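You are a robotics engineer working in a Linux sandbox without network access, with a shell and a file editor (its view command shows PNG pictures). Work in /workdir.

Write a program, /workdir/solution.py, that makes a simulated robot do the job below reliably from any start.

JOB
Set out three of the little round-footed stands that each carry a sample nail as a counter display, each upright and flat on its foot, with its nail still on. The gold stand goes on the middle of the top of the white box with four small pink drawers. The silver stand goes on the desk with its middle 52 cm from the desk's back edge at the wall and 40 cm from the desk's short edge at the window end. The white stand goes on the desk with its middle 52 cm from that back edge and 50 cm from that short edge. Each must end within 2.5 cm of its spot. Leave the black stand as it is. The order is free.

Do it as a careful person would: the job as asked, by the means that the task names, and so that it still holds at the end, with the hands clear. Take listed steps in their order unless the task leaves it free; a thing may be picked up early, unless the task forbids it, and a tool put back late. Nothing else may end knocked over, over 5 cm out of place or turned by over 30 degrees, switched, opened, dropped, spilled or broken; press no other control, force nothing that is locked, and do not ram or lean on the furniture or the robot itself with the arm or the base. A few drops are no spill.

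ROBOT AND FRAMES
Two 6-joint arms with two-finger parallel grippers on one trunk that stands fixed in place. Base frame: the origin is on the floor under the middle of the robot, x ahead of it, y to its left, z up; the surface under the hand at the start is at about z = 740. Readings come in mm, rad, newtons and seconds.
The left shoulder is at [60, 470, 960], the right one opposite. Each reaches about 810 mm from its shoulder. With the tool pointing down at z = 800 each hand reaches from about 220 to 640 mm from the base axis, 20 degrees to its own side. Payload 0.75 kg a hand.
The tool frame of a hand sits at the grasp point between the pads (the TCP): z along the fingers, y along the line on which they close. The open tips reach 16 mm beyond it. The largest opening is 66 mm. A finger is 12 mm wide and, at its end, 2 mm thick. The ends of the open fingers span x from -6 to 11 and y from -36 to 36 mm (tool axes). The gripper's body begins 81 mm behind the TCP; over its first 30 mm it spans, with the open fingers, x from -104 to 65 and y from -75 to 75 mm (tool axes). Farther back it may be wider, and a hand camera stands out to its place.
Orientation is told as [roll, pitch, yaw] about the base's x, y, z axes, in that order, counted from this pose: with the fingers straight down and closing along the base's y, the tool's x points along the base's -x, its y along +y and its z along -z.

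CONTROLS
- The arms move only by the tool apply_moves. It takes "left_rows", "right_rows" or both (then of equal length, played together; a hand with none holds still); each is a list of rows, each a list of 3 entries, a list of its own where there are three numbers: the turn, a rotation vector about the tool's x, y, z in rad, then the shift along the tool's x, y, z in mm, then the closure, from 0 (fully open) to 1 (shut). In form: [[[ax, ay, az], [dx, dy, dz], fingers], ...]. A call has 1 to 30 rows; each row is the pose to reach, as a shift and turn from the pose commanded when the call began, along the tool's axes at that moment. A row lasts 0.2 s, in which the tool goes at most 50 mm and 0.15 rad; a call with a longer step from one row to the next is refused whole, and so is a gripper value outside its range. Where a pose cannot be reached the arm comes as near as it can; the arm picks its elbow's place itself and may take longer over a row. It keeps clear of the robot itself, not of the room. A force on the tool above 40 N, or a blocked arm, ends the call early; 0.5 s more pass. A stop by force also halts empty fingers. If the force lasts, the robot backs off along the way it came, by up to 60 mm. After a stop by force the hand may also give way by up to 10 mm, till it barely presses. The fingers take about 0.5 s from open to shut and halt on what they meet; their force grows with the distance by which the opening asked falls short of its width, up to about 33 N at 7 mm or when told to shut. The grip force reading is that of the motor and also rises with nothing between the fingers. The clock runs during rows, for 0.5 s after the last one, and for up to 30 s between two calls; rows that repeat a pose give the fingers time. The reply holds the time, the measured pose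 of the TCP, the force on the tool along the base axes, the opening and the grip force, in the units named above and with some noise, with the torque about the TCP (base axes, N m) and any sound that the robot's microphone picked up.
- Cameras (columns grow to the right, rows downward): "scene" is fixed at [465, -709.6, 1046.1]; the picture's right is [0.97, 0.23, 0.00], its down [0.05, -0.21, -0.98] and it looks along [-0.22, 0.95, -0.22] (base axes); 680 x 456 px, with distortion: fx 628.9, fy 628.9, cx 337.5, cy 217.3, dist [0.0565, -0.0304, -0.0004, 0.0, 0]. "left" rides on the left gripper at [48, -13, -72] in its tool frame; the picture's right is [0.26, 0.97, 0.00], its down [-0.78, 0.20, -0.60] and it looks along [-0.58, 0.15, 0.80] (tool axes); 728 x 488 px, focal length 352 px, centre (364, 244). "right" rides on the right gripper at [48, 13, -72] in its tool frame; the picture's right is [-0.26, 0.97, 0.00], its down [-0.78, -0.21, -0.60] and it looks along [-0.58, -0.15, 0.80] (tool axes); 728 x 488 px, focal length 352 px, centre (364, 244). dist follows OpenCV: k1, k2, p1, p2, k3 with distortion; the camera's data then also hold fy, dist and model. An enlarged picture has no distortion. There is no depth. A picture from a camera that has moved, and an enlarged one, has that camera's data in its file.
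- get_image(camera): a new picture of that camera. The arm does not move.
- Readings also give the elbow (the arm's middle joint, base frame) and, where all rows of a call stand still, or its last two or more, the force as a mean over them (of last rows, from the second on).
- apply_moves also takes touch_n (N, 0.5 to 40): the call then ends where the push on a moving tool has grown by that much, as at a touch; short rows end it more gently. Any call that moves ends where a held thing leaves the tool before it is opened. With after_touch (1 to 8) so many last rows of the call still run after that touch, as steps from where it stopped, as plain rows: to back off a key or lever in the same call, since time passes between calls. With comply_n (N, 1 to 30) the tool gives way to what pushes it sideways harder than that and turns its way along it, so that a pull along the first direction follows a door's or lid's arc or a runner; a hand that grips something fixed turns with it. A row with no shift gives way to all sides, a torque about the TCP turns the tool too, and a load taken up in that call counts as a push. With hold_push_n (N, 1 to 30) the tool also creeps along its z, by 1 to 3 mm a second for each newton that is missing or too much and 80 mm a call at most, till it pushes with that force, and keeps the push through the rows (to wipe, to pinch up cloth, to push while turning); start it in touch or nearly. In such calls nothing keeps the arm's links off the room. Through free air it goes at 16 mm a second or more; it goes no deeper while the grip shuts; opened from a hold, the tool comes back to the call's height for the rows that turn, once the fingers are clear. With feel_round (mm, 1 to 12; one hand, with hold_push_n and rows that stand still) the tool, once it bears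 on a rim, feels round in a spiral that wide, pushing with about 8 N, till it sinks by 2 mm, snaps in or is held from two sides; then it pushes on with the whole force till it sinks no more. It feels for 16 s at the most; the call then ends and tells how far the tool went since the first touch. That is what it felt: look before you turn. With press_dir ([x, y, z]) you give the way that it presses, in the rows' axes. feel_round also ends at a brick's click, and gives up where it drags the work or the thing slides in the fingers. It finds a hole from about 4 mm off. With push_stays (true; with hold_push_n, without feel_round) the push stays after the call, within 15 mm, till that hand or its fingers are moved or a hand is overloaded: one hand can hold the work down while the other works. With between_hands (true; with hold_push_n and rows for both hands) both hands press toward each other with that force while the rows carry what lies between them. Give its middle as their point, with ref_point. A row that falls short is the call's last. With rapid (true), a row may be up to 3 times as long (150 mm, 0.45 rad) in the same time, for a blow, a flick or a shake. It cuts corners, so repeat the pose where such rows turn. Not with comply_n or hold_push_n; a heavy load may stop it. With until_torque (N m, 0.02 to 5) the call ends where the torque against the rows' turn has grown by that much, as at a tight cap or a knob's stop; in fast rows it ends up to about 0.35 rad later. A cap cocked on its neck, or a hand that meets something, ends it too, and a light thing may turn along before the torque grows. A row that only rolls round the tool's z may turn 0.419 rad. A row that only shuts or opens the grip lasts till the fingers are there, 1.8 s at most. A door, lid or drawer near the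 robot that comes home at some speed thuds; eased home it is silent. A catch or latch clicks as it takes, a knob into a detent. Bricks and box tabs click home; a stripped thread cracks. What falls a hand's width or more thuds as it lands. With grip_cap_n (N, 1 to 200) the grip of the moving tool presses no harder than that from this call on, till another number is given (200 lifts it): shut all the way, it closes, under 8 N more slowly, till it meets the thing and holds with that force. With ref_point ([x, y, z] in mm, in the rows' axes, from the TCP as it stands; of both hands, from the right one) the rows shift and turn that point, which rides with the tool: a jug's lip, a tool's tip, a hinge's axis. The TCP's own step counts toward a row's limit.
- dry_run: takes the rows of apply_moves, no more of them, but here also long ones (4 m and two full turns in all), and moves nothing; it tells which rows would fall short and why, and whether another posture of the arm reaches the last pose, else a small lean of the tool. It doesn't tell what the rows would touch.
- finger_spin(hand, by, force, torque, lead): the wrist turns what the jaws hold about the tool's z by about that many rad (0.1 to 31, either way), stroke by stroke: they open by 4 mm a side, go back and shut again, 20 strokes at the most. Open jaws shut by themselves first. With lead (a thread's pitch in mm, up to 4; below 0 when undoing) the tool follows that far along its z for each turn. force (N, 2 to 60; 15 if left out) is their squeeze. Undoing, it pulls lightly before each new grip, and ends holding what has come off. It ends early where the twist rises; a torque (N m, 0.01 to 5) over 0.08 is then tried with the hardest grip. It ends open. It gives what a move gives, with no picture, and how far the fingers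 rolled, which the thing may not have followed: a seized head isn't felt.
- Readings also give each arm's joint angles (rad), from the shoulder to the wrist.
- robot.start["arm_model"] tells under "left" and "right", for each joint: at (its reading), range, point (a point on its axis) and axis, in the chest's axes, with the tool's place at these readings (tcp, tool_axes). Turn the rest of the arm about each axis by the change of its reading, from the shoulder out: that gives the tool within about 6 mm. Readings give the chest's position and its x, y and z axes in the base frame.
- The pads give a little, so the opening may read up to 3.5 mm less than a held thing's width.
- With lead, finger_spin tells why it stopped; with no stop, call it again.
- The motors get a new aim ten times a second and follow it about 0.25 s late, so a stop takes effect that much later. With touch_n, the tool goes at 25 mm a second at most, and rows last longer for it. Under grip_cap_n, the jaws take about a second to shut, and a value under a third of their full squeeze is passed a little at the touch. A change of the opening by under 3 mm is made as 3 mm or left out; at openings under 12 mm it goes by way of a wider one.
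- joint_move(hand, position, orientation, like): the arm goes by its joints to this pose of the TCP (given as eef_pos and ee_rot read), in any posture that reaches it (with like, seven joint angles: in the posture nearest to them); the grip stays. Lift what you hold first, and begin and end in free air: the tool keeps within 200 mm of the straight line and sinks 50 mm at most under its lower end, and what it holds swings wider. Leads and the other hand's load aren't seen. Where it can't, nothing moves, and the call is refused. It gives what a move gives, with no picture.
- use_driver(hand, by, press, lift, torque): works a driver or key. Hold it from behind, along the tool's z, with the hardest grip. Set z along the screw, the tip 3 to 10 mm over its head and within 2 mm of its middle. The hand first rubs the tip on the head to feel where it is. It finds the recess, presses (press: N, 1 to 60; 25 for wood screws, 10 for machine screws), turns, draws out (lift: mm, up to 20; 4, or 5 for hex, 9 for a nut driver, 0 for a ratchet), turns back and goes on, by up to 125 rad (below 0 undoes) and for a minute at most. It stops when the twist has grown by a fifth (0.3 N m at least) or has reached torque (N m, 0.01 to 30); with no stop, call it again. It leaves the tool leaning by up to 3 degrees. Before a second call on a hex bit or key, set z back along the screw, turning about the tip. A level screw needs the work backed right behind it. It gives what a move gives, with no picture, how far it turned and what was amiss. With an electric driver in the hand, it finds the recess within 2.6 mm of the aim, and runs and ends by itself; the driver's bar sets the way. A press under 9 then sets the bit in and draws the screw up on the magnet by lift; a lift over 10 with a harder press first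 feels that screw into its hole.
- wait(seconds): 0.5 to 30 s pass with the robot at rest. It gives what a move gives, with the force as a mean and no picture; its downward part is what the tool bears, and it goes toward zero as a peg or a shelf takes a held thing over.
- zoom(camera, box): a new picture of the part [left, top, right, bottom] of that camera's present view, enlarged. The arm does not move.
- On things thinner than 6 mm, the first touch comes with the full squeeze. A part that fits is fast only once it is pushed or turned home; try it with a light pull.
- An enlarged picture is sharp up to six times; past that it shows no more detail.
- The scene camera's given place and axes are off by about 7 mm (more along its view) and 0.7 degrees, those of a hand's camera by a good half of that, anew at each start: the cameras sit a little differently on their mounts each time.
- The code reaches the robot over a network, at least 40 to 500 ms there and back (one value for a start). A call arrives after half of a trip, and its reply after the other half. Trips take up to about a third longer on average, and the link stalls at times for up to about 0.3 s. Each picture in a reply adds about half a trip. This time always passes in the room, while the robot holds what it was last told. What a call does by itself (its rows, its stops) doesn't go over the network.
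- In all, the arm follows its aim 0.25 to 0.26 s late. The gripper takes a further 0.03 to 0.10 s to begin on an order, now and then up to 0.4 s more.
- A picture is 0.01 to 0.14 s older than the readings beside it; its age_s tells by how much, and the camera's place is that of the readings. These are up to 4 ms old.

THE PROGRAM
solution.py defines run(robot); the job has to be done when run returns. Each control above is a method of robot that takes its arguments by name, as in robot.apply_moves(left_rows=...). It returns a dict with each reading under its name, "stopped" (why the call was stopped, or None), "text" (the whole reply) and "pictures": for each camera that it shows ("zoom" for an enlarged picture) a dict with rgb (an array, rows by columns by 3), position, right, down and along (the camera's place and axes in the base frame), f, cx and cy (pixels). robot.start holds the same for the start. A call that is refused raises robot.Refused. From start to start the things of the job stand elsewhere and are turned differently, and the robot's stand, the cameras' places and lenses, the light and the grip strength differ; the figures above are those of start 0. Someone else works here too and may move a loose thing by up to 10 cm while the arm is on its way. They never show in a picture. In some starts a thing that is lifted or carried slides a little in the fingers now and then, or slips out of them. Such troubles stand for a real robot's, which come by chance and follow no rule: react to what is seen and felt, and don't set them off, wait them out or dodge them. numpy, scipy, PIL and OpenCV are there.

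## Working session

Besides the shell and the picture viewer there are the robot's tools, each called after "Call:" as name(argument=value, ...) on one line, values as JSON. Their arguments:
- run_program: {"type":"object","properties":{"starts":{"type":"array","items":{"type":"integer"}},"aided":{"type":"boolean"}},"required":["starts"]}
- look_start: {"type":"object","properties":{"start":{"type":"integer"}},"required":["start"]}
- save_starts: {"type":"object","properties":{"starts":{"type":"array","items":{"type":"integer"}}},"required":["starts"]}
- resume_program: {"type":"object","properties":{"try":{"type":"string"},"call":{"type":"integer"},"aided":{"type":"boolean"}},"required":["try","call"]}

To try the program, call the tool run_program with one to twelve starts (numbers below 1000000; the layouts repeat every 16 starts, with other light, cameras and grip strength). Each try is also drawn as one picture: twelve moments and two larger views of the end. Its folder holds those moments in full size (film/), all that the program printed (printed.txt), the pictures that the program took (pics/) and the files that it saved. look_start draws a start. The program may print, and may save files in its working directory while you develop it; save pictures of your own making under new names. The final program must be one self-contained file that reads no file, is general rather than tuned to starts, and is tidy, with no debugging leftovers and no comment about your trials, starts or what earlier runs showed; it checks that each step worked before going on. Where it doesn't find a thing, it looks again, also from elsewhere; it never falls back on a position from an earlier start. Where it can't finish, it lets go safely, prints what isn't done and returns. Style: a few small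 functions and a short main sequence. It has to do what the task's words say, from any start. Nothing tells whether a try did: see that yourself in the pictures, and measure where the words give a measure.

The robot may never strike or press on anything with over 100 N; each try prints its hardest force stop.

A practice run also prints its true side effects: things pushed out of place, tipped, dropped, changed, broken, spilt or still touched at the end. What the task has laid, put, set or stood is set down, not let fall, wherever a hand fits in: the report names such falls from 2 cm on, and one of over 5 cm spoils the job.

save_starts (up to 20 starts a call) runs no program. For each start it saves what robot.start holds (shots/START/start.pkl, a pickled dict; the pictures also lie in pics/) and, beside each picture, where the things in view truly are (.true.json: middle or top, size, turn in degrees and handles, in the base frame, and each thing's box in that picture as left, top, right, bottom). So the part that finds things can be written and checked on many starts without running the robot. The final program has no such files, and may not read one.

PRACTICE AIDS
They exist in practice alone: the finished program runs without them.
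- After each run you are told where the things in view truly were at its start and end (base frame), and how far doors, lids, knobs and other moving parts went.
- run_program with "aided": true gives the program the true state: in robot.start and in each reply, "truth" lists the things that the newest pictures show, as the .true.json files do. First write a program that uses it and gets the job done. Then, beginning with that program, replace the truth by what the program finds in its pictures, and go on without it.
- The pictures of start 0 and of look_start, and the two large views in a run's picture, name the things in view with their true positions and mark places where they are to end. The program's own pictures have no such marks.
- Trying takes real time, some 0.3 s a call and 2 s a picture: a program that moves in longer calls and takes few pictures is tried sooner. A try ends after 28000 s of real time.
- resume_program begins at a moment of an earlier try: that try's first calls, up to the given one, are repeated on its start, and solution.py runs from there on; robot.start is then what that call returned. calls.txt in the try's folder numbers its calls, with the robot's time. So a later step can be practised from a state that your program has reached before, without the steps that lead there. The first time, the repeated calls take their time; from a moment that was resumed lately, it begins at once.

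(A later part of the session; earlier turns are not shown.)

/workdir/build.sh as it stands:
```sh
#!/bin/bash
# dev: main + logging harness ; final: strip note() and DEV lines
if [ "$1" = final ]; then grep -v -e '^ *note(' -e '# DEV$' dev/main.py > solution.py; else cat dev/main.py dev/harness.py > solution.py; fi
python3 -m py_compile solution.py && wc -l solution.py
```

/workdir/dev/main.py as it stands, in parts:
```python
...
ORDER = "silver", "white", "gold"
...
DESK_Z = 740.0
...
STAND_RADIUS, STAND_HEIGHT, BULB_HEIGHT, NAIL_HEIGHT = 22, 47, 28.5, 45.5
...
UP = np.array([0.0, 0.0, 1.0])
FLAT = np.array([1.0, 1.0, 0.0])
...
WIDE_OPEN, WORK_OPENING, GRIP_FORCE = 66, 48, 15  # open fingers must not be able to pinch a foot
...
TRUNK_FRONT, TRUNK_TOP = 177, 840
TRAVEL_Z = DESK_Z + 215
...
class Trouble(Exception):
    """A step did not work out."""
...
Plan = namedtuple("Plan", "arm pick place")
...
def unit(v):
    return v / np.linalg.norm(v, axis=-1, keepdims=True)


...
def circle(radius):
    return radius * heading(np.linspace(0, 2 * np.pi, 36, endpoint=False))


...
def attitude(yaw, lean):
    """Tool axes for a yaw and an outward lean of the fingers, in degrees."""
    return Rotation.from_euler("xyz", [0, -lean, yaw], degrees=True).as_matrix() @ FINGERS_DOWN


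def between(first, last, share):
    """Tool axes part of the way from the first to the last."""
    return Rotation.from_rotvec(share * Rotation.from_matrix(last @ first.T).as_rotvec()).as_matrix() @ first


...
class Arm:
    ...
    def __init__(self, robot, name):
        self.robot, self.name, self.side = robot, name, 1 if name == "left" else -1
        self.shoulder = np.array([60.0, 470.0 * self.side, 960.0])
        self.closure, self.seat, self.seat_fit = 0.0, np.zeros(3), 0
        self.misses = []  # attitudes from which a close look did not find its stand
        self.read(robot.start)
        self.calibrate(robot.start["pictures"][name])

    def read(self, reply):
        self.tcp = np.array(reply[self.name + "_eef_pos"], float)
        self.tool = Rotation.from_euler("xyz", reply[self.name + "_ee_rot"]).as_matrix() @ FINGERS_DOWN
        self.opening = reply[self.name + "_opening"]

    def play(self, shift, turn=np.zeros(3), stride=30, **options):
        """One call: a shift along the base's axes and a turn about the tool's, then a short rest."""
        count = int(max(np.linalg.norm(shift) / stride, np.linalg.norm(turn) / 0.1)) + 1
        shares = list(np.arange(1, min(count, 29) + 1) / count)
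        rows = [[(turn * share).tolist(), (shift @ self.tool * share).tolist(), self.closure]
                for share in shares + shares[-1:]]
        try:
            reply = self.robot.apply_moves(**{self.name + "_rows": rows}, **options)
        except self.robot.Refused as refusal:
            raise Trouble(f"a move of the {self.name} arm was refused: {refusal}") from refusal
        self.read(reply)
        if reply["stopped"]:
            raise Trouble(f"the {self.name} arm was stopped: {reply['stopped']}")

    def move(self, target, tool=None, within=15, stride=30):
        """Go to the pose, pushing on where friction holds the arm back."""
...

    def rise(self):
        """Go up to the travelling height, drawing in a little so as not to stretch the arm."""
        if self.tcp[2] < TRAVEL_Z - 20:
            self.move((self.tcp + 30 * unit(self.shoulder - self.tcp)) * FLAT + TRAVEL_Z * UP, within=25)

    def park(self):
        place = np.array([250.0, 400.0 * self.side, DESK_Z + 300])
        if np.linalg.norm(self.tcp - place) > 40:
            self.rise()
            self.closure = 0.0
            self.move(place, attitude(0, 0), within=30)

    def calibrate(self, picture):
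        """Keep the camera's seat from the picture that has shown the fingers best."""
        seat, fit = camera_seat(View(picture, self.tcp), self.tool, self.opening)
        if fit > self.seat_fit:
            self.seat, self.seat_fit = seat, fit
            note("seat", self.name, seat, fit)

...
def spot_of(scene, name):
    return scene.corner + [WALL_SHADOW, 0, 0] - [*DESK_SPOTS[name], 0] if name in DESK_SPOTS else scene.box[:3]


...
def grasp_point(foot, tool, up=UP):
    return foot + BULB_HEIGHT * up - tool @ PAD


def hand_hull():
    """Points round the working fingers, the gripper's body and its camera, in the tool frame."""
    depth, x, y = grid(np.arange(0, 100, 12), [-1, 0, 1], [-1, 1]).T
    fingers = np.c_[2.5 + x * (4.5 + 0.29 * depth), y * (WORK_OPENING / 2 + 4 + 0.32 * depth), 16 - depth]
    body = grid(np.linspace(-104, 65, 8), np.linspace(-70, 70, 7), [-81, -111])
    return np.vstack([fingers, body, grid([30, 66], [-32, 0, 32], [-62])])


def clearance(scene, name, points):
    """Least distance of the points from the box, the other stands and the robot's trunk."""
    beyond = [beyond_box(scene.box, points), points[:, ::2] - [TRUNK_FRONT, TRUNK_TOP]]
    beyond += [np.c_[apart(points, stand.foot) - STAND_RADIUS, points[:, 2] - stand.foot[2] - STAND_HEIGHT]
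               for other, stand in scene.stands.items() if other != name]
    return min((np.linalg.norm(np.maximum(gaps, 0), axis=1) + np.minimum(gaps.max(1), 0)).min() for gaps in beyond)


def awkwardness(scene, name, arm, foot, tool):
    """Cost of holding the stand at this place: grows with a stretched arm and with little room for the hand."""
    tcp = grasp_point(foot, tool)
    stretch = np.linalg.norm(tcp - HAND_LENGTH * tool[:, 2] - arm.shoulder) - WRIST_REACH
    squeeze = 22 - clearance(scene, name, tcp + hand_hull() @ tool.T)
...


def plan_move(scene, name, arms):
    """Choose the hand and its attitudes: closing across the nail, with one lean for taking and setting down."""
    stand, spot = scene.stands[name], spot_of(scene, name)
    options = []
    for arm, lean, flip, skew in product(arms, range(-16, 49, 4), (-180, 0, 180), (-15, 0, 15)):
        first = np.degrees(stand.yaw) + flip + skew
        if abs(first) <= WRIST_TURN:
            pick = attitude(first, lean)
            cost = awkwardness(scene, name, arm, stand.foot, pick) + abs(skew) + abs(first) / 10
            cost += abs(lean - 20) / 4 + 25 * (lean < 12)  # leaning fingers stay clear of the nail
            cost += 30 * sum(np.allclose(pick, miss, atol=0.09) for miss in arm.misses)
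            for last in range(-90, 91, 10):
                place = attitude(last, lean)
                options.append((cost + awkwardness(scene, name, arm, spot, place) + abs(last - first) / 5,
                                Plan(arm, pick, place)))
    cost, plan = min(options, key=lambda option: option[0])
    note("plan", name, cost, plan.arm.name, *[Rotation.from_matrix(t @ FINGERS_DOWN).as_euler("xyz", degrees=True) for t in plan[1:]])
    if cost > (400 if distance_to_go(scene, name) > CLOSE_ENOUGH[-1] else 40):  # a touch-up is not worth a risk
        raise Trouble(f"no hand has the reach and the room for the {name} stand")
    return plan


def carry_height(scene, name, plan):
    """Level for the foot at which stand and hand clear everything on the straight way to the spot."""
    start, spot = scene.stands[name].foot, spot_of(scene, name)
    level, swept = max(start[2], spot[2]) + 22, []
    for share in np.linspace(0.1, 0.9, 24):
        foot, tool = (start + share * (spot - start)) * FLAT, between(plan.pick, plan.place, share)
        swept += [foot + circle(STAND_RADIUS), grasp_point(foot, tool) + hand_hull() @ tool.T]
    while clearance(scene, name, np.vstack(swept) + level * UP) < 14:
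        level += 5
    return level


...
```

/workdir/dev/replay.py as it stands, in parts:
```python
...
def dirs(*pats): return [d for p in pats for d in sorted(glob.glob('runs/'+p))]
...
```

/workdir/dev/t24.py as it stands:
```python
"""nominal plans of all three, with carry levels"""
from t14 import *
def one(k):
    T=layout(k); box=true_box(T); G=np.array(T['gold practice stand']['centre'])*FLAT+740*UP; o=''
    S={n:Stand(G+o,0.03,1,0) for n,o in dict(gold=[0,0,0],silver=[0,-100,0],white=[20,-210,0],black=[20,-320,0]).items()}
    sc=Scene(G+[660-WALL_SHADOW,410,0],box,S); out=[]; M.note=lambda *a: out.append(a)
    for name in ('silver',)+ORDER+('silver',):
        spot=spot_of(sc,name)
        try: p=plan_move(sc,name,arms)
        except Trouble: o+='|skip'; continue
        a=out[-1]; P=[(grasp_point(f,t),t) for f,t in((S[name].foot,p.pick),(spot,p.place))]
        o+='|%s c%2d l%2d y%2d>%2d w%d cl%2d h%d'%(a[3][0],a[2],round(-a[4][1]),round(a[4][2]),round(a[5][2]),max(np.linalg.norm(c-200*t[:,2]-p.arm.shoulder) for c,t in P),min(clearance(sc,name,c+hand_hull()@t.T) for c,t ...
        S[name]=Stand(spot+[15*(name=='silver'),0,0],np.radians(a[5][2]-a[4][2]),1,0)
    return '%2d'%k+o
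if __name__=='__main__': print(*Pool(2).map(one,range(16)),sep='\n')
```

Call:
run_program(starts=[234,218,263,12,313], aided=true)

```text
start 234: the program ran to its end; ended at 598 s after 418 calls; force stops 0; side effects: none; picture: runs/019_start234/film.png
truly, at the start (base frame, mm): gold practice stand middle [390.0, 40.0, 761.0], turned -90.0 degrees; nail art organiser middle [502.0, 181.0, 785.0], turned -86.0 degrees; silver practice stand middle [390.0, -60.0, 761.0], turned -90.0 degrees; white practice stand middle [410.0, -170.0, 761.0], turned -90.0 degrees; natural practice nail middle [390.0, -60.0, 782.0], turned -90.0 degrees; rough-edged practice nail middle [410.0, -170.0, 782.0], turned -90.0 degrees; natural practice nail middle [390.0, 40.0, 782.0], turned -90.0 degrees; tape drawer middle [502.0, 140.0, 800.0], slid to 0.0 (shut 0.0, open 75.0); used practice nail middle [410.0, -280.0, 782.0], turned -90.0 degrees; tips drawer middle [496.0, 222.0, 800.0], slid to 0.0 (shut 0.0, open 75.0); spare drawer middle [502.0, 140.0, 757.0], slid to 0.0 (shut 0.0, open 75.0); black practice stand middle [410.0, -280.0, 761.0], turned -90.0 degrees; tools drawer middle [496.0, 222.0, 757.0], slid to 0.0 (shut 0.0, open 75.0); case catch middle [499.0, 333.0, 842.0], turned to 0.0 degrees (shut 0.0, open 90.0); pad dish middle [552.0, -200.0, 748.0], turned -90.0 degrees; cotton pad middle [552.0, -200.0, 745.0], its own corners [[518.0, -181.0, 745.0], [527.0, -230.0, 745.0], [586.0, -219.0, 745.0], [577.0, -170.0, 745.0]], 100% lying open
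truly, at the end (base frame, mm): gold practice stand middle [500.0, 183.0, 852.0], turned -92.0 degrees; nail art organiser middle [502.0, 181.0, 785.0], turned -86.0 degrees; silver practice stand middle [536.0, 53.0, 761.0], turned -40.0 degrees; manicure desk top [655.0, -500.0, 740.0], turned -90.0 degrees; white practice stand middle [527.0, -51.0, 761.0], turned -85.0 degrees; case catch middle [499.0, 333.0, 842.0], turned to 0.0 degrees (shut 0.0, open 90.0); used practice nail middle [410.0, -280.0, 782.0], turned -90.0 degrees; black practice stand middle [410.0, -280.0, 761.0], turned -90.0 degrees; natural practice nail middle [500.0, 183.0, 873.0], turned -92.0 degrees; tips drawer middle [496.0, 222.0, 800.0], slid to 0.0 (shut 0.0, open 75.0); case lid middle [588.0, 375.0, 832.0], turned to -0.0 degrees (shut 0.0, open 100.0); tools drawer middle [496.0, 222.0, 757.0], slid to 0.0 (shut 0.0, open 75.0); tape drawer middle [502.0, 140.0, 800.0], slid to 0.0 (shut 0.0, open 75.0); travel case middle [583.0, 375.0, 788.0], turned -90.0 degrees; cotton pad middle [550.0, -320.0, 741.0], its own corners [[513.0, -307.0, 741.0], [530.0, -354.0, 741.0], [587.0, -333.0, 741.0], [570.0, -286.0, 741.0]], 100% lying open
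truly, parts that move: tape drawer slides from 0 (shut) to 75 (open) mm: 0 at the start, 0 to 0 on the way, 0 at the end; tips drawer slides from 0 (shut) to 75 (open) mm: 0 at the start, 0 to 0 on the way, 0 at the end; spare drawer slides from 0 (shut) to 75 (open) mm: 0 at the start, 0 to 0 on the way, 0 at the end; tools drawer slides from 0 (shut) to 75 (open) mm: 0 at the start, 0 to 0 on the way, 0 at the end; case catch turns from 0 (shut) to 90 (open) degrees: 0 at the start, 0 to 0 on the way, 0 at the end; sixty second key slides from 0 (shut) to 2 (open) mm: -0 at the start, -0 to -0 on the way, -0 at the end; case lid turns from 0 (shut) to 100 (open) degrees: -0 at the start, -0 to -0 on the way, -0 at the end; dispenser lid turns from 0 (shut) to 125 (open) degrees: 0 at the start, 0 to 0 on the way, 0 at the end

start 218: the program ran to its end; ended at 121 s after 83 calls; force stops 0; side effects: none; picture: runs/019_start218/film.png
truly, at the start (base frame, mm): gold practice stand middle [390.0, 40.0, 761.0], turned -90.0 degrees; nail art organiser middle [502.0, 181.0, 785.0], turned -86.0 degrees; silver practice stand middle [390.0, -60.0, 761.0], turned -90.0 degrees; white practice stand middle [410.0, -170.0, 761.0], turned -90.0 degrees; natural practice nail middle [390.0, 40.0, 782.0], turned -90.0 degrees; tape drawer middle [502.0, 140.0, 800.0], slid to 0.0 (shut 0.0, open 75.0); natural practice nail middle [390.0, -60.0, 782.0], turned -90.0 degrees; tips drawer middle [496.0, 222.0, 800.0], slid to 0.0 (shut 0.0, open 75.0); rough-edged practice nail middle [410.0, -170.0, 782.0], turned -90.0 degrees; spare drawer middle [502.0, 140.0, 757.0], slid to 0.0 (shut 0.0, open 75.0); case catch middle [499.0, 333.0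, 842.0], turned to 0.0 degrees (shut 0.0, open 90.0); used practice nail middle [410.0, -280.0, 782.0], turned -90.0 degrees; tools drawer middle [496.0, 222.0, 757.0], slid to 0.0 (shut 0.0, open 75.0); black practice stand middle [410.0, -280.0, 761.0], turned -90.0 degrees; sixty second key middle [670.0, 157.0, 848.0], slid to -0.0 (shut 0.0, open 2.0); thirty second key middle [670.0, 243.0, 848.0], slid to -0.0 (shut 0.0, open 2.0)
truly, at the end (base frame, mm): gold practice stand middle [390.0, 40.0, 761.0], turned -90.0 degrees; nail art organiser middle [502.0, 181.0, 785.0], turned -86.0 degrees; silver practice stand middle [530.0, 52.0, 761.0], turned -34.0 degrees; manicure desk top [655.0, -500.0, 740.0], turned -90.0 degrees; white practice stand middle [410.0, -170.0, 761.0], turned -90.0 degrees; used practice nail middle [410.0, -280.0, 782.0], turned -90.0 degrees; rough-edged practice nail middle [410.0, -170.0, 782.0], turned -90.0 degrees; black practice stand middle [410.0, -280.0, 761.0], turned -90.0 degrees; case catch middle [499.0, 333.0, 842.0], turned to 0.0 degrees (shut 0.0, open 90.0); cotton pad middle [550.0, -320.0, 741.0], its own corners [[513.0, -307.0, 741.0], [530.0, -354.0, 741.0], [587.0, -333.0, 741.0], [570.0, -286.0, 741.0]], 100% lying open; pad dish middle [552.0, -200.0, 748.0], turned -90.0 degrees; cotton pad middle [552.0, -200.0, 745.0], its own corners [[518.0, -181.0, 745.0], [527.0, -230.0, 745.0], [586.0, -219.0, 745.0], [577.0, -170.0, 745.0]], 100% lying open; dispenser lid middle [664.0, -170.0, 838.0], turned to 0.0 degrees (shut 0.0, open 125.0); dispenser pump head middle [665.0, -170.0, 786.0], turned -90.0 degrees; tips drawer middle [496.0, 222.0, 800.0], slid to 0.0 (shut 0.0, open 75.0); natural practice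 nail middle [390.0, 40.0, 782.0], turned -90.0 degrees
truly, parts that move: tape drawer slides from 0 (shut) to 75 (open) mm: 0 at the start, 0 to 0 on the way, 0 at the end; tips drawer slides from 0 (shut) to 75 (open) mm: 0 at the start, 0 to 0 on the way, 0 at the end; spare drawer slides from 0 (shut) to 75 (open) mm: 0 at the start, 0 to 0 on the way, 0 at the end; case catch turns from 0 (shut) to 90 (open) degrees: 0 at the start, 0 to 0 on the way, 0 at the end; tools drawer slides from 0 (shut) to 75 (open) mm: 0 at the start, 0 to 0 on the way, 0 at the end; sixty second key slides from 0 (shut) to 2 (open) mm: -0 at the start, -0 to -0 on the way, -0 at the end; thirty second key slides from 0 (shut) to 2 (open) mm: -0 at the start, -0 to -0 on the way, -0 at the end; case lid turns from 0 (shut) to 100 (open) degrees: -0 at the start, -0 to -0 on the way, -0 at the end
Trouble: the right arm cannot get where it has to.
Trouble: the right arm cannot get where it has to.
Trouble: the right arm cannot get where it has to.
Not done: the silver stand was not seen upright on its spot.
Not done: the white stand was not seen upright on its spot.
Not done: the gold stand was not seen upright on its spot.

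start 263: the program ran to its end; ended at 368 s after 228 calls; force stops 0; side effects: none; picture: runs/019_start263/film.png
truly, at the start (base frame, mm): gold practice stand middle [390.0, 40.0, 761.0], turned -90.0 degrees; nail art organiser middle [479.0, 198.0, 785.0], turned -129.0 degrees; silver practice stand middle [390.0, -60.0, 761.0], turned -90.0 degrees; white practice stand middle [410.0, -170.0, 761.0], turned -90.0 degrees; tape drawer middle [451.0, 168.0, 800.0], slid to 0.0 (shut 0.0, open 75.0); tips drawer middle [502.0, 232.0, 800.0], slid to 0.0 (shut 0.0, open 75.0); natural practice nail middle [390.0, 40.0, 782.0], turned -90.0 degrees; spare drawer middle [451.0, 168.0, 757.0], slid to 0.0 (shut 0.0, open 75.0); case catch middle [499.0, 333.0, 842.0], turned to 0.0 degrees (shut 0.0, open 90.0); rough-edged practice nail middle [410.0, -170.0, 782.0], turned -90.0 degrees; natural practice nail middle [390.0, -60.0, 782.0], turned -90.0 degrees; tools drawer middle [502.0, 232.0, 757.0], slid to 0.0 (shut 0.0, open 75.0); used practice nail middle [410.0, -280.0, 782.0], turned -90.0 degrees; sixty second key middle [670.0, 157.0, 848.0], slid to -0.0 (shut 0.0, open 2.0); black practice stand middle [410.0, -280.0, 761.0], turned -90.0 degrees; thirty second key middle [670.0, 243.0, 848.0], slid to -0.0 (shut 0.0, open 2.0)
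truly, at the end (base frame, mm): gold practice stand middle [476.0, 198.0, 852.0], turned -93.0 degrees; nail art organiser middle [479.0, 198.0, 785.0], turned -129.0 degrees; silver practice stand middle [528.0, 49.0, 761.0], turned -40.0 degrees; manicure desk top [655.0, -500.0, 740.0], turned -90.0 degrees; white practice stand middle [536.0, -48.0, 761.0], turned -88.0 degrees; case catch middle [499.0, 333.0, 842.0], turned to 0.0 degrees (shut 0.0, open 90.0); used practice nail middle [410.0, -280.0, 782.0], turned -90.0 degrees; natural practice nail middle [476.0, 198.0, 873.0], turned -93.0 degrees; black practice stand middle [410.0, -280.0, 761.0], turned -90.0 degrees; tips drawer middle [502.0, 232.0, 800.0], slid to 0.0 (shut 0.0, open 75.0); tape drawer middle [451.0, 168.0, 800.0], slid to 0.0 (shut 0.0, open 75.0); case lid middle [588.0, 375.0, 832.0], turned to -0.0 degrees (shut 0.0, open 100.0); tools drawer middle [502.0, 232.0, 757.0], slid to 0.0 (shut 0.0, open 75.0); spare drawer middle [451.0, 168.0, 757.0], slid to 0.0 (shut 0.0, open 75.0); travel case middle [584.0, 375.0, 788.0], turned -90.0 degrees; cotton pad middle [550.0, -320.0, 741.0], its own corners [[513.0, -307.0, 741.0], [530.0, -354.0, 741.0], [587.0, -333.0, 741.0], [570.0, -286.0, 741.0]], 100% lying open
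truly, parts that move: tape drawer slides from 0 (shut) to 75 (open) mm: 0 at the start, 0 to 0 on the way, 0 at the end; tips drawer slides from 0 (shut) to 75 (open) mm: 0 at the start, 0 to 0 on the way, 0 at the end; spare drawer slides from 0 (shut) to 75 (open) mm: 0 at the start, 0 to 0 on the way, 0 at the end; case catch turns from 0 (shut) to 90 (open) degrees: 0 at the start, 0 to 0 on the way, 0 at the end; tools drawer slides from 0 (shut) to 75 (open) mm: 0 at the start, 0 to 0 on the way, 0 at the end; sixty second key slides from 0 (shut) to 2 (open) mm: -0 at the start, -0 to -0 on the way, -0 at the end; thirty second key slides from 0 (shut) to 2 (open) mm: -0 at the start, -0 to -0 on the way, -0 at the end; case lid turns from 0 (shut) to 100 (open) degrees: -0 at the start, -0 to -0 on the way, -0 at the end

start 12: the program ran to its end; ended at 250 s after 190 calls; force stops 0; side effects: none; picture: runs/019_start12/film.png
truly, at the start (base frame, mm): gold practice stand middle [340.0, -10.0, 761.0], turned -90.0 degrees; nail art organiser middle [451.0, 145.0, 785.0], turned -59.0 degrees; silver practice stand middle [340.0, -110.0, 761.0], turned -90.0 degrees; white practice stand middle [360.0, -220.0, 761.0], turned -90.0 degrees; natural practice nail middle [340.0, -10.0, 782.0], turned -90.0 degrees; tape drawer middle [470.0, 108.0, 800.0], slid to 0.0 (shut 0.0, open 75.0); tips drawer middle [427.0, 178.0, 800.0], slid to 0.0 (shut 0.0, open 75.0); rough-edged practice nail middle [360.0, -220.0, 782.0], turned -90.0 degrees; natural practice nail middle [340.0, -110.0, 782.0], turned -90.0 degrees; spare drawer middle [470.0, 108.0, 757.0], slid to 0.0 (shut 0.0, open 75.0); used practice nail middle [360.0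, -330.0, 782.0], turned -90.0 degrees; tools drawer middle [427.0, 178.0, 757.0], slid to 0.0 (shut 0.0, open 75.0); case catch middle [449.0, 283.0, 842.0], turned to 0.0 degrees (shut 0.0, open 90.0); black practice stand middle [360.0, -330.0, 761.0], turned -90.0 degrees; dispenser lid middle [614.0, -220.0, 838.0], turned to 0.0 degrees (shut 0.0, open 125.0); sixty second key middle [620.0, 107.0, 848.0], slid to -0.0 (shut 0.0, open 2.0)
truly, at the end (base frame, mm): gold practice stand middle [454.0, 148.0, 852.0], turned -93.0 degrees; nail art organiser middle [451.0, 145.0, 785.0], turned -59.0 degrees; silver practice stand middle [476.0, -2.0, 761.0], turned -46.0 degrees; manicure desk top [605.0, -550.0, 740.0], turned -90.0 degrees; white practice stand middle [483.0, -104.0, 761.0], turned -87.0 degrees; used practice nail middle [360.0, -330.0, 782.0], turned -90.0 degrees; case catch middle [449.0, 283.0, 842.0], turned to 0.0 degrees (shut 0.0, open 90.0); black practice stand middle [360.0, -330.0, 761.0], turned -90.0 degrees; case lid middle [538.0, 325.0, 832.0], turned to -0.0 degrees (shut 0.0, open 100.0); natural practice nail middle [454.0, 148.0, 873.0], turned -93.0 degrees; tips drawer middle [427.0, 178.0, 800.0], slid to 0.0 (shut 0.0, open 75.0); cotton pad middle [500.0, -370.0, 741.0], its own corners [[463.0, -357.0, 741.0], [480.0, -404.0, 741.0], [537.0, -383.0, 741.0], [520.0, -336.0, 741.0]], 100% lying open; travel case middle [534.0, 325.0, 788.0], turned -90.0 degrees; tools drawer middle [427.0, 178.0, 757.0], slid to 0.0 (shut 0.0, open 75.0); pad dish middle [502.0, -250.0, 748.0], turned -90.0 degrees; cotton pad middle [502.0, -250.0, 745.0], its own corners [[468.0, -231.0, 745.0], [477.0, -280.0, 745.0], [536.0,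 -270.0, 745.0], [527.0, -220.0, 745.0]], 100% lying open
truly, parts that move: tape drawer slides from 0 (shut) to 75 (open) mm: 0 at the start, 0 to 0 on the way, 0 at the end; tips drawer slides from 0 (shut) to 75 (open) mm: 0 at the start, 0 to 0 on the way, 0 at the end; spare drawer slides from 0 (shut) to 75 (open) mm: 0 at the start, 0 to 0 on the way, 0 at the end; tools drawer slides from 0 (shut) to 75 (open) mm: 0 at the start, 0 to 0 on the way, 0 at the end; case catch turns from 0 (shut) to 90 (open) degrees: 0 at the start, 0 to 0 on the way, 0 at the end; dispenser lid turns from 0 (shut) to 125 (open) degrees: 0 at the start, 0 to 0 on the way, 0 at the end; sixty second key slides from 0 (shut) to 2 (open) mm: -0 at the start, -0 to -0 on the way, -0 at the end; thirty second key slides from 0 (shut) to 2 (open) mm: -0 at the start, -0 to -0 on the way, -0 at the end

start 313: the program ran to its end; ended at 298 s after 194 calls; force stops 0; side effects: none; picture: runs/019_start313/film.png
truly, at the start (base frame, mm): gold practice stand middle [340.0, 40.0, 761.0], turned -90.0 degrees; nail art organiser middle [471.0, 202.0, 785.0], turned -67.0 degrees; silver practice stand middle [340.0, -60.0, 761.0], turned -90.0 degrees; white practice stand middle [360.0, -170.0, 761.0], turned -90.0 degrees; case catch middle [449.0, 333.0, 842.0], turned to 0.0 degrees (shut 0.0, open 90.0); tips drawer middle [452.0, 239.0, 800.0], slid to 0.0 (shut 0.0, open 75.0); tape drawer middle [484.0, 163.0, 800.0], slid to 0.0 (shut 0.0, open 75.0); tools drawer middle [452.0, 239.0, 757.0], slid to 0.0 (shut 0.0, open 75.0); natural practice nail middle [340.0, 40.0, 782.0], turned -90.0 degrees; natural practice nail middle [340.0,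 -60.0, 782.0], turned -90.0 degrees; spare drawer middle [484.0, 163.0, 757.0], slid to 0.0 (shut 0.0, open 75.0); rough-edged practice nail middle [360.0, -170.0, 782.0], turned -90.0 degrees; case lid middle [538.0, 375.0, 832.0], turned to -0.0 degrees (shut 0.0, open 100.0); thirty second key middle [620.0, 243.0, 848.0], slid to -0.0 (shut 0.0, open 2.0); sixty second key middle [620.0, 157.0, 848.0], slid to -0.0 (shut 0.0, open 2.0); used practice nail middle [360.0, -280.0, 782.0], turned -90.0 degrees
truly, at the end (base frame, mm): gold practice stand middle [468.0, 203.0, 852.0], turned -92.0 degrees; nail art organiser middle [471.0, 202.0, 785.0], turned -67.0 degrees; silver practice stand middle [474.0, 50.0, 761.0], turned -64.0 degrees; manicure desk top [605.0, -500.0, 740.0], turned -90.0 degrees; white practice stand middle [475.0, -47.0, 761.0], turned -89.0 degrees; case catch middle [449.0, 333.0, 842.0], turned to 0.0 degrees (shut 0.0, open 90.0); used practice nail middle [360.0, -280.0, 782.0], turned -90.0 degrees; natural practice nail middle [468.0, 203.0, 873.0], turned -92.0 degrees; black practice stand middle [360.0, -280.0, 761.0], turned -90.0 degrees; tips drawer middle [452.0, 239.0, 800.0], slid to 0.0 (shut 0.0, open 75.0); case lid middle [538.0, 375.0, 832.0], turned to -0.0 degrees (shut 0.0, open 100.0); tools drawer middle [452.0, 239.0, 757.0], slid to 0.0 (shut 0.0, open 75.0); travel case middle [534.0, 375.0, 788.0], turned -90.0 degrees; cotton pad middle [500.0, -320.0, 741.0], its own corners [[463.0, -307.0, 741.0], [480.0, -354.0, 741.0], [537.0, -333.0, 741.0], [520.0, -286.0, 741.0]], 100% lying open; tape drawer middle [484.0, 163.0, 800.0], slid to 0.0 (shut 0.0, open 75.0); spare drawer middle [484.0, 163.0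, 757.0], slid to 0.0 (shut 0.0, open 75.0)
truly, parts that move: case catch turns from 0 (shut) to 90 (open) degrees: 0 at the start, 0 to 0 on the way, 0 at the end; tips drawer slides from 0 (shut) to 75 (open) mm: 0 at the start, 0 to 0 on the way, 0 at the end; tape drawer slides from 0 (shut) to 75 (open) mm: 0 at the start, 0 to 0 on the way, 0 at the end; tools drawer slides from 0 (shut) to 75 (open) mm: 0 at the start, 0 to 0 on the way, 0 at the end; spare drawer slides from 0 (shut) to 75 (open) mm: 0 at the start, 0 to 0 on the way, 0 at the end; case lid turns from 0 (shut) to 100 (open) degrees: -0 at the start, -0 to -0 on the way, -0 at the end; thirty second key slides from 0 (shut) to 2 (open) mm: -0 at the start, -0 to -0 on the way, -0 at the end; sixty second key slides from 0 (shut) to 2 (open) mm: -0 at the start, -0 to -0 on the way, -0 at the end
```

```bash
cd /workdir; n=$(grep -n '^touch' runs/019_start218/log.txt | head -1 | cut -d: -f1); sed -n $((n-2)),$((n+16))p runs/019_start218/log.txt | cut -c1-420; python3 - <<'E'
import pickle
s,L=pickle.load(open('/workdir/runs/019_start218/log.pkl','rb'))
for i,(n,k,r) in enumerate(L[:64],1):
    if 'right_rows' in k and i>38: print(i,r['right_joint angles'])
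E
```

```text
      mv 51 r 81.0 [ 2.19 -0.35  2.02] -> [520.4  47.6 772.0] [9.8, -47.2, 53.8] F [-13.2 -10.9  13.1] 12.2 14.2 
      mv 52 r 82.4 [ 2.20 -0.35  2.01] -> [520.9  48.0 772.0] [9.8, -47.4, 53.8] F [-11.8 -11.8  14.6] 12.2 14.4 
touch [4.0 3.3 6.4]
      mv 53 r 83.6 [-13.5   2.1 -12.2] -> [520.1  46.7 771.7] [9.6, -46.7, 53.7] F [13.2 11.7 -3.5] 12.2 14.0 
    pic 54 get_image gold p [390.0, 40.0, 761.0] t0 y-90.0 nail a [502.0, 181.0, 785.0] t0 y-86.0 silver [530.0, 53.0, 761.0] t0 y-34.0 white  [410.0, -170.0, 761.0] t0 y-90.0
      mv 55 r 85.7 [0.00 0.00 0.00] -> [519.1  44.6 768.7] [9.1, -46.1, 54.3] F [ 6.2  5.1 -2.7] 48.1 0.00 
      mv 56 r 87.0 [0.00 0.00 0.00] -> [518.9  44.4 768.4] [9.1, -46.0, 54.3] F [ 6.0  4.2 -2.4] 48.1 0.10 
      mv 57 r 89.7 [-43.2   6.6 -41.1] -> [515.7  41.2 810.6] [9.4, -44.6, 54.0] F [15.5 14.3 -9.6] 48.1 0.20 
    pic 58 get_image gold p [390.0, 40.0, 761.0] t0 y-90.0 nail a [502.0, 181.0, 785.0] t0 y-86.0 silver [530.0, 52.0, 761.0] t0 y-34.0 white  [410.0, -170.0, 761.0] t0 y-90.0
      mv 59 r 92.6 [ -80.7   23.0 -121.1] -> [496.0  19.8 954.6] [9.5, -44.4, 54.0] F [ 7.0  8.1 -5.0] 48.1 0.00 
      mv 60 r 94.6 [ 286.2   18.8 -402.2] -> [ 416.3 -120.0  991.8] [12.6, -30.0, 34.6] F [10.9 10.2 -0.9] 66.1 0.00 
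      mv 61 r 95.7 [ 232.1  -91.3 -214.9] -> [ 412.5 -130.5  993.2] [12.5, -29.0, 34.2] F [11.8 10.4 -1.1] 66.1 0.10 
      mv 62 r 96.9 [ 227.4  -89.6 -203.7] -> [ 408.1 -140.0  993.9] [12.9, -28.2, 33.2] F [11.5 10.3 -0.9] 66.1 0.00 
      mv 63 r 98.0 [ 220.4  -89.5 -195.3] -> [ 404.7 -149.9  994.4] [13.3, -27.4, 32.4] F [11.2 10.0  0.4] 66.1 0.00 
      mv 64 r 99.1 [ 214.0  -87.4 -187.4] -> [ 400.2 -159.2  996.8] [13.4, -26.6, 31.9] F [11.4 10.6 -0.9] 66.1 0.00 
      mv 65 r 100.2 [ 208.5  -86.2 -177.5] -> [ 395.8 -168.8  997.9] [13.5, -25.8, 31.0] F [11.1  9.8 -0.7] 66.1 0.00 
      mv 66 r 101.3 [ 201.4  -86.0 -168.8] -> [ 392.4 -178.4  998.6] [13.5, -25.0, 30.5] F [11.0  9.5 -0.6] 66.1 0.20 
      mv 67 r 102.4 [ 195.6  -83.6 -160.7] -> [ 388.3 -188.9 1000.0] [14.0, -24.3, 29.4] F [11.6  9.3 -0.9] 66.1 0.10 
TROUBLE the right arm cannot get where it has to
39 [0.869, 0.834, 0.0, 1.456, -1.014, 0.037, 1.169]
40 [0.866, 0.834, 0.0, 1.454, -0.963, 0.031, 1.108]
41 [0.864, 0.84, 0.0, 1.449, -0.908, 0.024, 1.052]
42 [0.864, 0.841, 0.0, 1.443, -0.895, 0.019, 1.025]
43 [0.862, 0.845, 0.0, 1.438, -0.871, 0.014, 1.002]
44 [0.763, 1.031, 0.0, 1.03, -2.346, -0.417, 2.26]
45 [0.759, 1.038, 0.0, 1.021, -2.334, -0.422, 2.244]
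46 [0.759, 1.054, 0.0, 1.023, -2.323, -0.417, 2.232]
47 [0.759, 1.059, 0.0, 1.021, -2.311, -0.414, 2.22]
48 [0.759, 1.061, 0.0, 1.019, -2.302, -0.412, 2.213]
49 [0.759, 1.063, 0.0, 1.016, -2.295, -0.408, 2.204]
50 [0.757, 1.065, 0.0, 1.014, -2.285, -0.407, 2.194]
51 [0.757, 1.072, 0.0, 1.005, -2.279, -0.403, 2.19]
52 [0.757, 1.073, 0.0, 1.004, -2.272, -0.4, 2.183]
53 [0.759, 1.07, 0.0, 1.005, -2.311, -0.405, 2.224]
55 [0.759, 1.07, 0.0, 1.012, -2.328, -0.407, 2.234]
56 [0.759, 1.07, 0.0, 1.012, -2.328, -0.407, 2.234]
57 [0.759, 0.974, 0.0, 1.04, -2.464, -0.476, 2.384]
59 [0.754, 0.66, 0.0, 1.129, -2.653, -0.668, 2.606]
60 [0.71, 0.169, 0.0, 1.689, -2.899, -0.757, 3.056]
61 [0.698, 0.145, 0.0, 1.712, -2.901, -0.777, 3.058]
62 [0.688, 0.119, 0.0, 1.74, -2.896, -0.787, 3.06]
63 [0.67, 0.096, 0.0, 1.765, -2.885, -0.801, 3.056]
64 [0.66, 0.07, 0.0, 1.789, -2.885, -0.819, 3.058]
```

```bash
cd /workdir; python3 - <<'E'
p='/workdir/dev/main.py'; s=open(p).read()
def rep(a,b):
    global s
    assert s.count(a)==1,(a,s.count(a)); s=s.replace(a,b)
rep("HAND_LENGTH, WRIST_REACH, WRIST_TURN = 200, 560, 100\n","ARM_LENGTH, HAND_LENGTH, WRIST_REACH, WRIST_TURN = 606, 200, 560, 100\nPLAIN_POSTURE = [0.0, -0.5, 0.0, 2.1, 0.0, 1.5, 0.0]  # elbow up, fingers down, no twist\n")
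rep('''        self.closure, self.seat, self.seat_fit = 0.0''','''        self.home = np.array([250.0, 400.0 * self.side, DESK_Z + 300])
        self.closure, self.seat, self.seat_fit = 0.0''')
rep('''        self.opening = reply[self.name + "_opening"]
''','''        self.opening, self.joints = reply[self.name + "_opening"], reply[self.name + "_joint angles"]

    def command(self, control, **arguments):
        try:
            reply = control(**arguments)
        except self.robot.Refused as refusal:
            raise Trouble(f"a move of the {self.name} arm was refused: {refusal}") from refusal
        self.read(reply)
        if reply["stopped"]:
            raise Trouble(f"the {self.name} arm was stopped: {reply['stopped']}")
''')
rep('''        try:
            reply = self.robot.apply_moves(**{self.name + "_rows": rows}, **options)
        except self.robot.Refused as refusal:
            raise Trouble(f"a move of the {self.name} arm was refused: {refusal}") from refusal
        self.read(reply)
        if reply["stopped"]:
            raise Trouble(f"the {self.name} arm was stopped: {reply['stopped']}")
''','''        self.command(self.robot.apply_moves, **{self.name + "_rows": rows}, **options)
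''')
a=s.index('    def rise(self)'); b=s.index('    def calibrate')
s=s[:a]+'''    def rise(self):
        """Go up to the travelling height without stretching further; unwind the wrist if it has flipped over."""
        if self.tcp[2] < TRAVEL_Z - 20:
            self.move((self.tcp + 30 * unit(self.shoulder - self.tcp)) * FLAT + TRAVEL_Z * UP, within=25)
        if abs(self.joints[4]) > 2 or self.joints[5] < 0:
            self.command(self.robot.joint_move, hand=self.name, position=self.home.tolist(),
                         orientation=[0.0, 0.0, 0.0], like=PLAIN_POSTURE)

    def park(self):
        if np.linalg.norm(self.tcp - self.home) > 40:
            self.rise()
            self.closure = 0.0
            self.move(self.home, attitude(0, 0), within=30)

'''+s[b:]
a=s.index('def awkwardness'); b=s.index('def plan_move')
s=s[:a]+'''def shoulder_to_wrist(arm, foot, tool):
    return grasp_point(foot, tool) - HAND_LENGTH * tool[:, 2] - arm.shoulder


def awkwardness(scene, name, arm, foot, tool):
    """Cost of holding the stand at this place: grows with a stretched arm and with little room for the hand."""
    stretch = np.linalg.norm(shoulder_to_wrist(arm, foot, tool)) - WRIST_REACH
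    squeeze = 22 - clearance(scene, name, grasp_point(foot, tool) + hand_hull() @ tool.T)
    return (max(stretch, 0) ** 2 + 3 * max(squeeze, 0) ** 2) / 10


def wrist_bend(arm, foot, tool):
    """Degrees by which the fingers point down more steeply than the forearm; near zero the wrist may flip over."""
    wrist = shoulder_to_wrist(arm, foot, tool)
    forearm = np.arccos(min(np.linalg.norm(wrist) / ARM_LENGTH, 1)) - np.arcsin(unit(wrist)[2])
    return np.degrees(np.arctan2(-tool[2, 2], tool[:, 2] @ unit(wrist * FLAT)) - forearm)


def way(scene, name, plan, shares):
    """The foot's place and the tool's axes along the straight way to the spot."""
    start, spot = scene.stands[name].foot, spot_of(scene, name)
    return [(start + share * (spot - start), between(plan.pick, plan.place, share)) for share in shares]


'''+s[b:]
rep('''                place = attitude(last, lean)
                options.append((cost + awkwardness(scene, name, arm, spot, place) + abs(last - first) / 5,
                                Plan(arm, pick, place)))
''','''                plan = Plan(arm, pick, attitude(last, lean))
                bend = min(wrist_bend(arm, *pose) for pose in way(scene, name, plan, np.linspace(0, 1, 4)))
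                carrying = abs(last - first) / 5 + max(10 - bend, 0) ** 2
                options.append((cost + carrying + awkwardness(scene, name, arm, spot, plan.place), plan))
''')
rep('''    start, spot = scene.stands[name].foot, spot_of(scene, name)
    level, swept = max(start[2], spot[2]) + 22, []
    for share in np.linspace(0.1, 0.9, 24):
        foot, tool = (start + share * (spot - start)) * FLAT, between(plan.pick, plan.place, share)
        swept += [foot + circle(STAND_RADIUS), grasp_point(foot, tool) + hand_hull() @ tool.T]
''','''    level, swept = max(scene.stands[name].foot[2], spot_of(scene, name)[2]) + 22, []
    for foot, tool in way(scene, name, plan, np.linspace(0.1, 0.9, 24)):
        swept += [foot * FLAT + circle(STAND_RADIUS), grasp_point(foot * FLAT, tool) + hand_hull() @ tool.T]
''')
open(p,'w').write(s)
p='/workdir/dev/t24.py'; s=open(p).read()
s=s.replace("('silver',)+ORDER+('silver',)","('silver','silver','white')").replace(" h%d'"," b%d'").replace("carry_height(sc,name,p)-spot[2]","min(wrist_bend(p.arm,*q) for q in way(sc,name,p,np.linspace(0,1,9)))")
open(p,'w').write(s)
E
time OMP_NUM_THREADS=1 timeout 550 python3 dev/t24.py; ./build.sh; cat > dev/t30.py <<'E'
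"""least wrist bend and largest twists per run"""
from replay import *
for d in dirs(*sys.argv[1:]):
    s,L=pickle.load(open(d+'/log.pkl','rb')); o=d[5:]
    for h in 'left','right':
        J=np.array([r[h+'_joint angles'] for n,k,r in L if h+'_rows' in k]); o+=' %s %.2f %.2f %.2f'%(h[0],J[:,5].min(),abs(J[:,4]).max(),abs(J[:,6]).max())
    print(o)
E
python3 dev/t30.py '013*' '016*' '019*'
```

```text
 0|r c13 l28 y 2>60 w539 cl21 b21|r c 8 l28 y58>60 w549 cl21 b34|r c 0 l20 y 2> 0 w511 cl40 b19
 1|r c13 l32 y 2>50 w563 cl22 b24|r c11 l36 y48>60 w561 cl23 b27|r c 0 l20 y 2> 0 w548 cl40 b25
 2|l c 1 l20 y 2> 0 w508 cl20 b39|l c 0 l20 y-2> 0 w486 cl43 b39|r c 0 l20 y 2> 0 w559 cl36 b30
 3|l c 9 l20 y 2>40 w562 cl20 b61|r c 6 l28 y38>40 w557 cl22 b36|r c 0 l20 y 2> 0 w517 cl36 b24
 4|l c25 l32 y 2>30 w567 cl16 b45|skip|r c 7 l36 y 2>20 w560 cl42 b17
 5|l c11 l20 y 2>40 w521 cl19 b51|l c 6 l20 y38>40 w528 cl19 b60|r c 0 l20 y 2> 0 w559 cl36 b30
 6|r c10 l32 y 2>30 w563 cl20 b22|r c15 l36 y28>60 w563 cl20 b27|r c 0 l20 y 2> 0 w547 cl40 b22
 7|r c27 l44 y 2>60 w566 cl29 b6|r c18 l48 y58>60 w567 cl27 b14|r c 3 l32 y 2> 0 w556 cl32 b14
 8|l c 1 l20 y 2> 0 w508 cl20 b39|l c 0 l20 y-2> 0 w486 cl33 b39|r c 0 l20 y 2> 0 w559 cl36 b30
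 9|r c13 l32 y 2>50 w563 cl22 b24|r c11 l36 y48>60 w561 cl23 b27|r c 0 l20 y 2> 0 w548 cl40 b25
10|r c27 l44 y 2>60 w566 cl23 b6|r c18 l48 y58>60 w567 cl23 b14|r c 3 l32 y 2> 0 w556 cl32 b14
11|r c25 l20 y 2>50 w571 cl19 b37|r c 7 l28 y48>50 w554 cl25 b35|r c 0 l20 y 2> 0 w517 cl36 b24
12|r c12 l24 y 2>60 w552 cl22 b26|r c 8 l28 y58>60 w549 cl23 b34|r c 0 l20 y 2> 0 w511 cl40 b19
13|l c24 l20 y 2>40 w562 cl14 b61|r c 7 l32 y38>40 w546 cl20 b29|r c 0 l20 y 2> 0 w517 cl36 b24
14|r c11 l32 y 2>40 w559 cl20 b21|r c17 l36 y38>60 w559 cl17 b27|r c 0 l20 y 2> 0 w547 cl40 b22
15|r c 9 l36 y 2>20 w560 cl19 b18|r c16 l40 y18>60 w563 cl27 b19|r c 0 l20 y 2> 0 w547 cl40 b22
932 solution.py
013_start214 l 0.91 0.44 1.34 r 0.41 1.03 1.77
013_start218 l 0.83 0.48 1.33 r 0.30 1.15 2.02
013_start222 l 0.86 0.43 1.33 r 0.35 0.99 1.77
013_start234 l 0.83 0.46 1.35 r 0.33 1.20 2.00
013_start250 l 0.84 0.46 1.31 r 0.24 1.22 2.08
013_start266 l 0.81 0.47 1.33 r 0.20 1.27 2.13
016_start212 l 0.71 0.74 1.67 r 0.48 1.50 2.20
016_start213 l 0.62 0.56 1.80 r 0.55 0.54 1.44
016_start215 l 0.73 0.45 1.35 r 0.28 1.15 1.96
019_start12 l 0.87 0.39 1.38 r 0.28 0.92 1.80
019_start218 l 1.52 0.37 1.22 r -1.08 2.90 3.06
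019_start234 l 0.81 0.47 1.36 r 0.12 1.44 2.26
019_start263 l 0.73 0.47 1.35 r 0.17 1.35 2.08
019_start313 l 0.73 0.51 1.50 r 0.43 0.96 1.87
real	0m29.961s
user	0m58.160s
sys	0m0.112s
```

Call:
resume_program(try="019_start218", call=58, aided=true)

```text
start 218: the program crashed; ended at 91 s after 0 calls; force stops 0; side effects: none; picture: runs/020_start218/film.png
truly, at the start (base frame, mm): gold practice stand middle [390.0, 40.0, 761.0], turned -90.0 degrees; nail art organiser middle [502.0, 181.0, 785.0], turned -86.0 degrees; silver practice stand middle [390.0, -60.0, 761.0], turned -90.0 degrees; white practice stand middle [410.0, -170.0, 761.0], turned -90.0 degrees; natural practice nail middle [390.0, 40.0, 782.0], turned -90.0 degrees; tape drawer middle [502.0, 140.0, 800.0], slid to 0.0 (shut 0.0, open 75.0); natural practice nail middle [390.0, -60.0, 782.0], turned -90.0 degrees; tips drawer middle [496.0, 222.0, 800.0], slid to 0.0 (shut 0.0, open 75.0); rough-edged practice nail middle [410.0, -170.0, 782.0], turned -90.0 degrees; spare drawer middle [502.0, 140.0, 757.0], slid to 0.0 (shut 0.0, open 75.0); case catch middle [499.0, 333.0, 842.0], turned to 0.0 degrees (shut 0.0, open 90.0); used practice nail middle [410.0, -280.0, 782.0], turned -90.0 degrees; tools drawer middle [496.0, 222.0, 757.0], slid to 0.0 (shut 0.0, open 75.0); black practice stand middle [410.0, -280.0, 761.0], turned -90.0 degrees; sixty second key middle [670.0, 157.0, 848.0], slid to -0.0 (shut 0.0, open 2.0); thirty second key middle [670.0, 243.0, 848.0], slid to -0.0 (shut 0.0, open 2.0)
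truly, at the end (base frame, mm): gold practice stand middle [390.0, 40.0, 761.0], turned -90.0 degrees; nail art organiser middle [502.0, 181.0, 785.0], turned -86.0 degrees; silver practice stand middle [530.0, 52.0, 761.0], turned -34.0 degrees; white practice stand middle [410.0, -170.0, 761.0], turned -90.0 degrees; natural practice nail middle [530.0, 52.0, 782.0], turned -34.0 degrees; tape drawer middle [502.0, 140.0, 800.0], slid to 0.0 (shut 0.0, open 75.0); spare drawer middle [502.0, 140.0, 757.0], slid to 0.0 (shut 0.0, open 75.0); empty polish bottle brush cap middle [665.0, 45.0, 783.0], turned -90.0 degrees; natural practice nail middle [390.0, 40.0, 782.0], turned -90.0 degrees; empty polish bottle middle [665.0, 45.0, 767.0], turned -90.0 degrees; lilac gel polish brush cap middle [665.0, -20.0, 778.0], turned -109.0 degrees; lilac gel polish middle [665.0, -20.0, 765.0], turned -109.0 degrees; tips drawer middle [496.0, 222.0, 800.0], slid to 0.0 (shut 0.0, open 75.0); sixty second key middle [670.0, 157.0, 848.0], slid to -0.0 (shut 0.0, open 2.0); tools drawer middle [496.0, 222.0, 757.0], slid to 0.0 (shut 0.0, open 75.0); thirty second key middle [670.0, 243.0, 848.0], slid to -0.0 (shut 0.0, open 2.0)
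truly, parts that move: tape drawer slides from 0 (shut) to 75 (open) mm: 0 at the start, 0 to 0 on the way, 0 at the end; tips drawer slides from 0 (shut) to 75 (open) mm: 0 at the start, 0 to 0 on the way, 0 at the end; spare drawer slides from 0 (shut) to 75 (open) mm: 0 at the start, 0 to 0 on the way, 0 at the end; case catch turns from 0 (shut) to 90 (open) degrees: 0 at the start, 0 to 0 on the way, 0 at the end; tools drawer slides from 0 (shut) to 75 (open) mm: 0 at the start, 0 to 0 on the way, 0 at the end; sixty second key slides from 0 (shut) to 2 (open) mm: -0 at the start, -0 to -0 on the way, -0 at the end; thirty second key slides from 0 (shut) to 2 (open) mm: -0 at the start, -0 to -0 on the way, -0 at the end; case lid turns from 0 (shut) to 100 (open) degrees: -0 at the start, -0 to -0 on the way, -0 at the end
Traceback (most recent call last):
  File "solution.py", line 930, in run
    try: _run(_Spy(robot))
         ~~~~^^^^^^^^^^^^^
  File "solution.py", line 886, in run
    arms = Arm(robot, "left"), Arm(robot, "right")
           ~~~^^^^^^^^^^^^^^^
  File "solution.py", line 504, in __init__
    self.calibrate(robot.start["pictures"][name])
                   ~~~~~~~~~~~~~~~~~~~~~~~^^^^^^
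KeyError: 'left'
```

```bash
cd /workdir && cat > dev/resume.py <<'E'

# ---- for resume_program: fetch readings and pictures first ----
_run2 = run
def run(robot):
    s = dict(robot.wait(seconds=0.5)); s['pictures'] = {h: robot.get_image(camera=h)['pictures'][h] for h in ('left', 'right')}
    robot.start = s
    _run2(robot)
E
./build.sh && cat dev/resume.py >> solution.py
```

```text
932 solution.py
```

Call:
resume_program(try="019_start218", call=58, aided=true)

```text
start 218: the program ran to its end; ended at 296 s after 128 calls; force stops 0; side effects: none; picture: runs/021_start218/film.png
truly, at the start (base frame, mm): gold practice stand middle [390.0, 40.0, 761.0], turned -90.0 degrees; nail art organiser middle [502.0, 181.0, 785.0], turned -86.0 degrees; silver practice stand middle [390.0, -60.0, 761.0], turned -90.0 degrees; white practice stand middle [410.0, -170.0, 761.0], turned -90.0 degrees; natural practice nail middle [390.0, 40.0, 782.0], turned -90.0 degrees; tape drawer middle [502.0, 140.0, 800.0], slid to 0.0 (shut 0.0, open 75.0); natural practice nail middle [390.0, -60.0, 782.0], turned -90.0 degrees; tips drawer middle [496.0, 222.0, 800.0], slid to 0.0 (shut 0.0, open 75.0); rough-edged practice nail middle [410.0, -170.0, 782.0], turned -90.0 degrees; spare drawer middle [502.0, 140.0, 757.0], slid to 0.0 (shut 0.0, open 75.0); case catch middle [499.0, 333.0, 842.0], turned to 0.0 degrees (shut 0.0, open 90.0); used practice nail middle [410.0, -280.0, 782.0], turned -90.0 degrees; tools drawer middle [496.0, 222.0, 757.0], slid to 0.0 (shut 0.0, open 75.0); black practice stand middle [410.0, -280.0, 761.0], turned -90.0 degrees; sixty second key middle [670.0, 157.0, 848.0], slid to -0.0 (shut 0.0, open 2.0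); thirty second key middle [670.0, 243.0, 848.0], slid to -0.0 (shut 0.0, open 2.0)
truly, at the end (base frame, mm): gold practice stand middle [502.0, 182.0, 852.0], turned -91.0 degrees; nail art organiser middle [502.0, 181.0, 785.0], turned -86.0 degrees; silver practice stand middle [530.0, 52.0, 761.0], turned -34.0 degrees; manicure desk top [655.0, -500.0, 740.0], turned -90.0 degrees; white practice stand middle [520.0, -46.0, 761.0], turned -88.0 degrees; case catch middle [499.0, 333.0, 842.0], turned to 0.0 degrees (shut 0.0, open 90.0); used practice nail middle [410.0, -280.0, 782.0], turned -90.0 degrees; black practice stand middle [410.0, -280.0, 761.0], turned -90.0 degrees; natural practice nail middle [502.0, 182.0, 873.0], turned -91.0 degrees; tips drawer middle [496.0, 222.0, 800.0], slid to 0.0 (shut 0.0, open 75.0); case lid middle [588.0, 375.0, 832.0], turned to -0.0 degrees (shut 0.0, open 100.0); tools drawer middle [496.0, 222.0, 757.0], slid to 0.0 (shut 0.0, open 75.0); travel case middle [583.0, 375.0, 788.0], turned -90.0 degrees; tape drawer middle [502.0, 140.0, 800.0], slid to 0.0 (shut 0.0, open 75.0); cotton pad middle [550.0, -320.0, 741.0], its own corners [[513.0, -307.0, 741.0], [530.0, -354.0, 741.0], [587.0, -333.0, 741.0], [570.0, -286.0, 741.0]], 100% lying open
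truly, parts that move: tape drawer slides from 0 (shut) to 75 (open) mm: 0 at the start, 0 to 0 on the way, 0 at the end; tips drawer slides from 0 (shut) to 75 (open) mm: 0 at the start, 0 to 0 on the way, 0 at the end; spare drawer slides from 0 (shut) to 75 (open) mm: 0 at the start, 0 to 0 on the way, 0 at the end; case catch turns from 0 (shut) to 90 (open) degrees: 0 at the start, 0 to 0 on the way, 0 at the end; tools drawer slides from 0 (shut) to 75 (open) mm: 0 at the start, 0 to 0 on the way, 0 at the end; sixty second key slides from 0 (shut) to 2 (open) mm: -0 at the start, -0 to -0 on the way, -0 at the end; thirty second key slides from 0 (shut) to 2 (open) mm: -0 at the start, -0 to -0 on the way, -0 at the end; dispenser lid turns from 0 (shut) to 125 (open) degrees: 0 at the start, 0 to 0 on the way, 0 at the end
```

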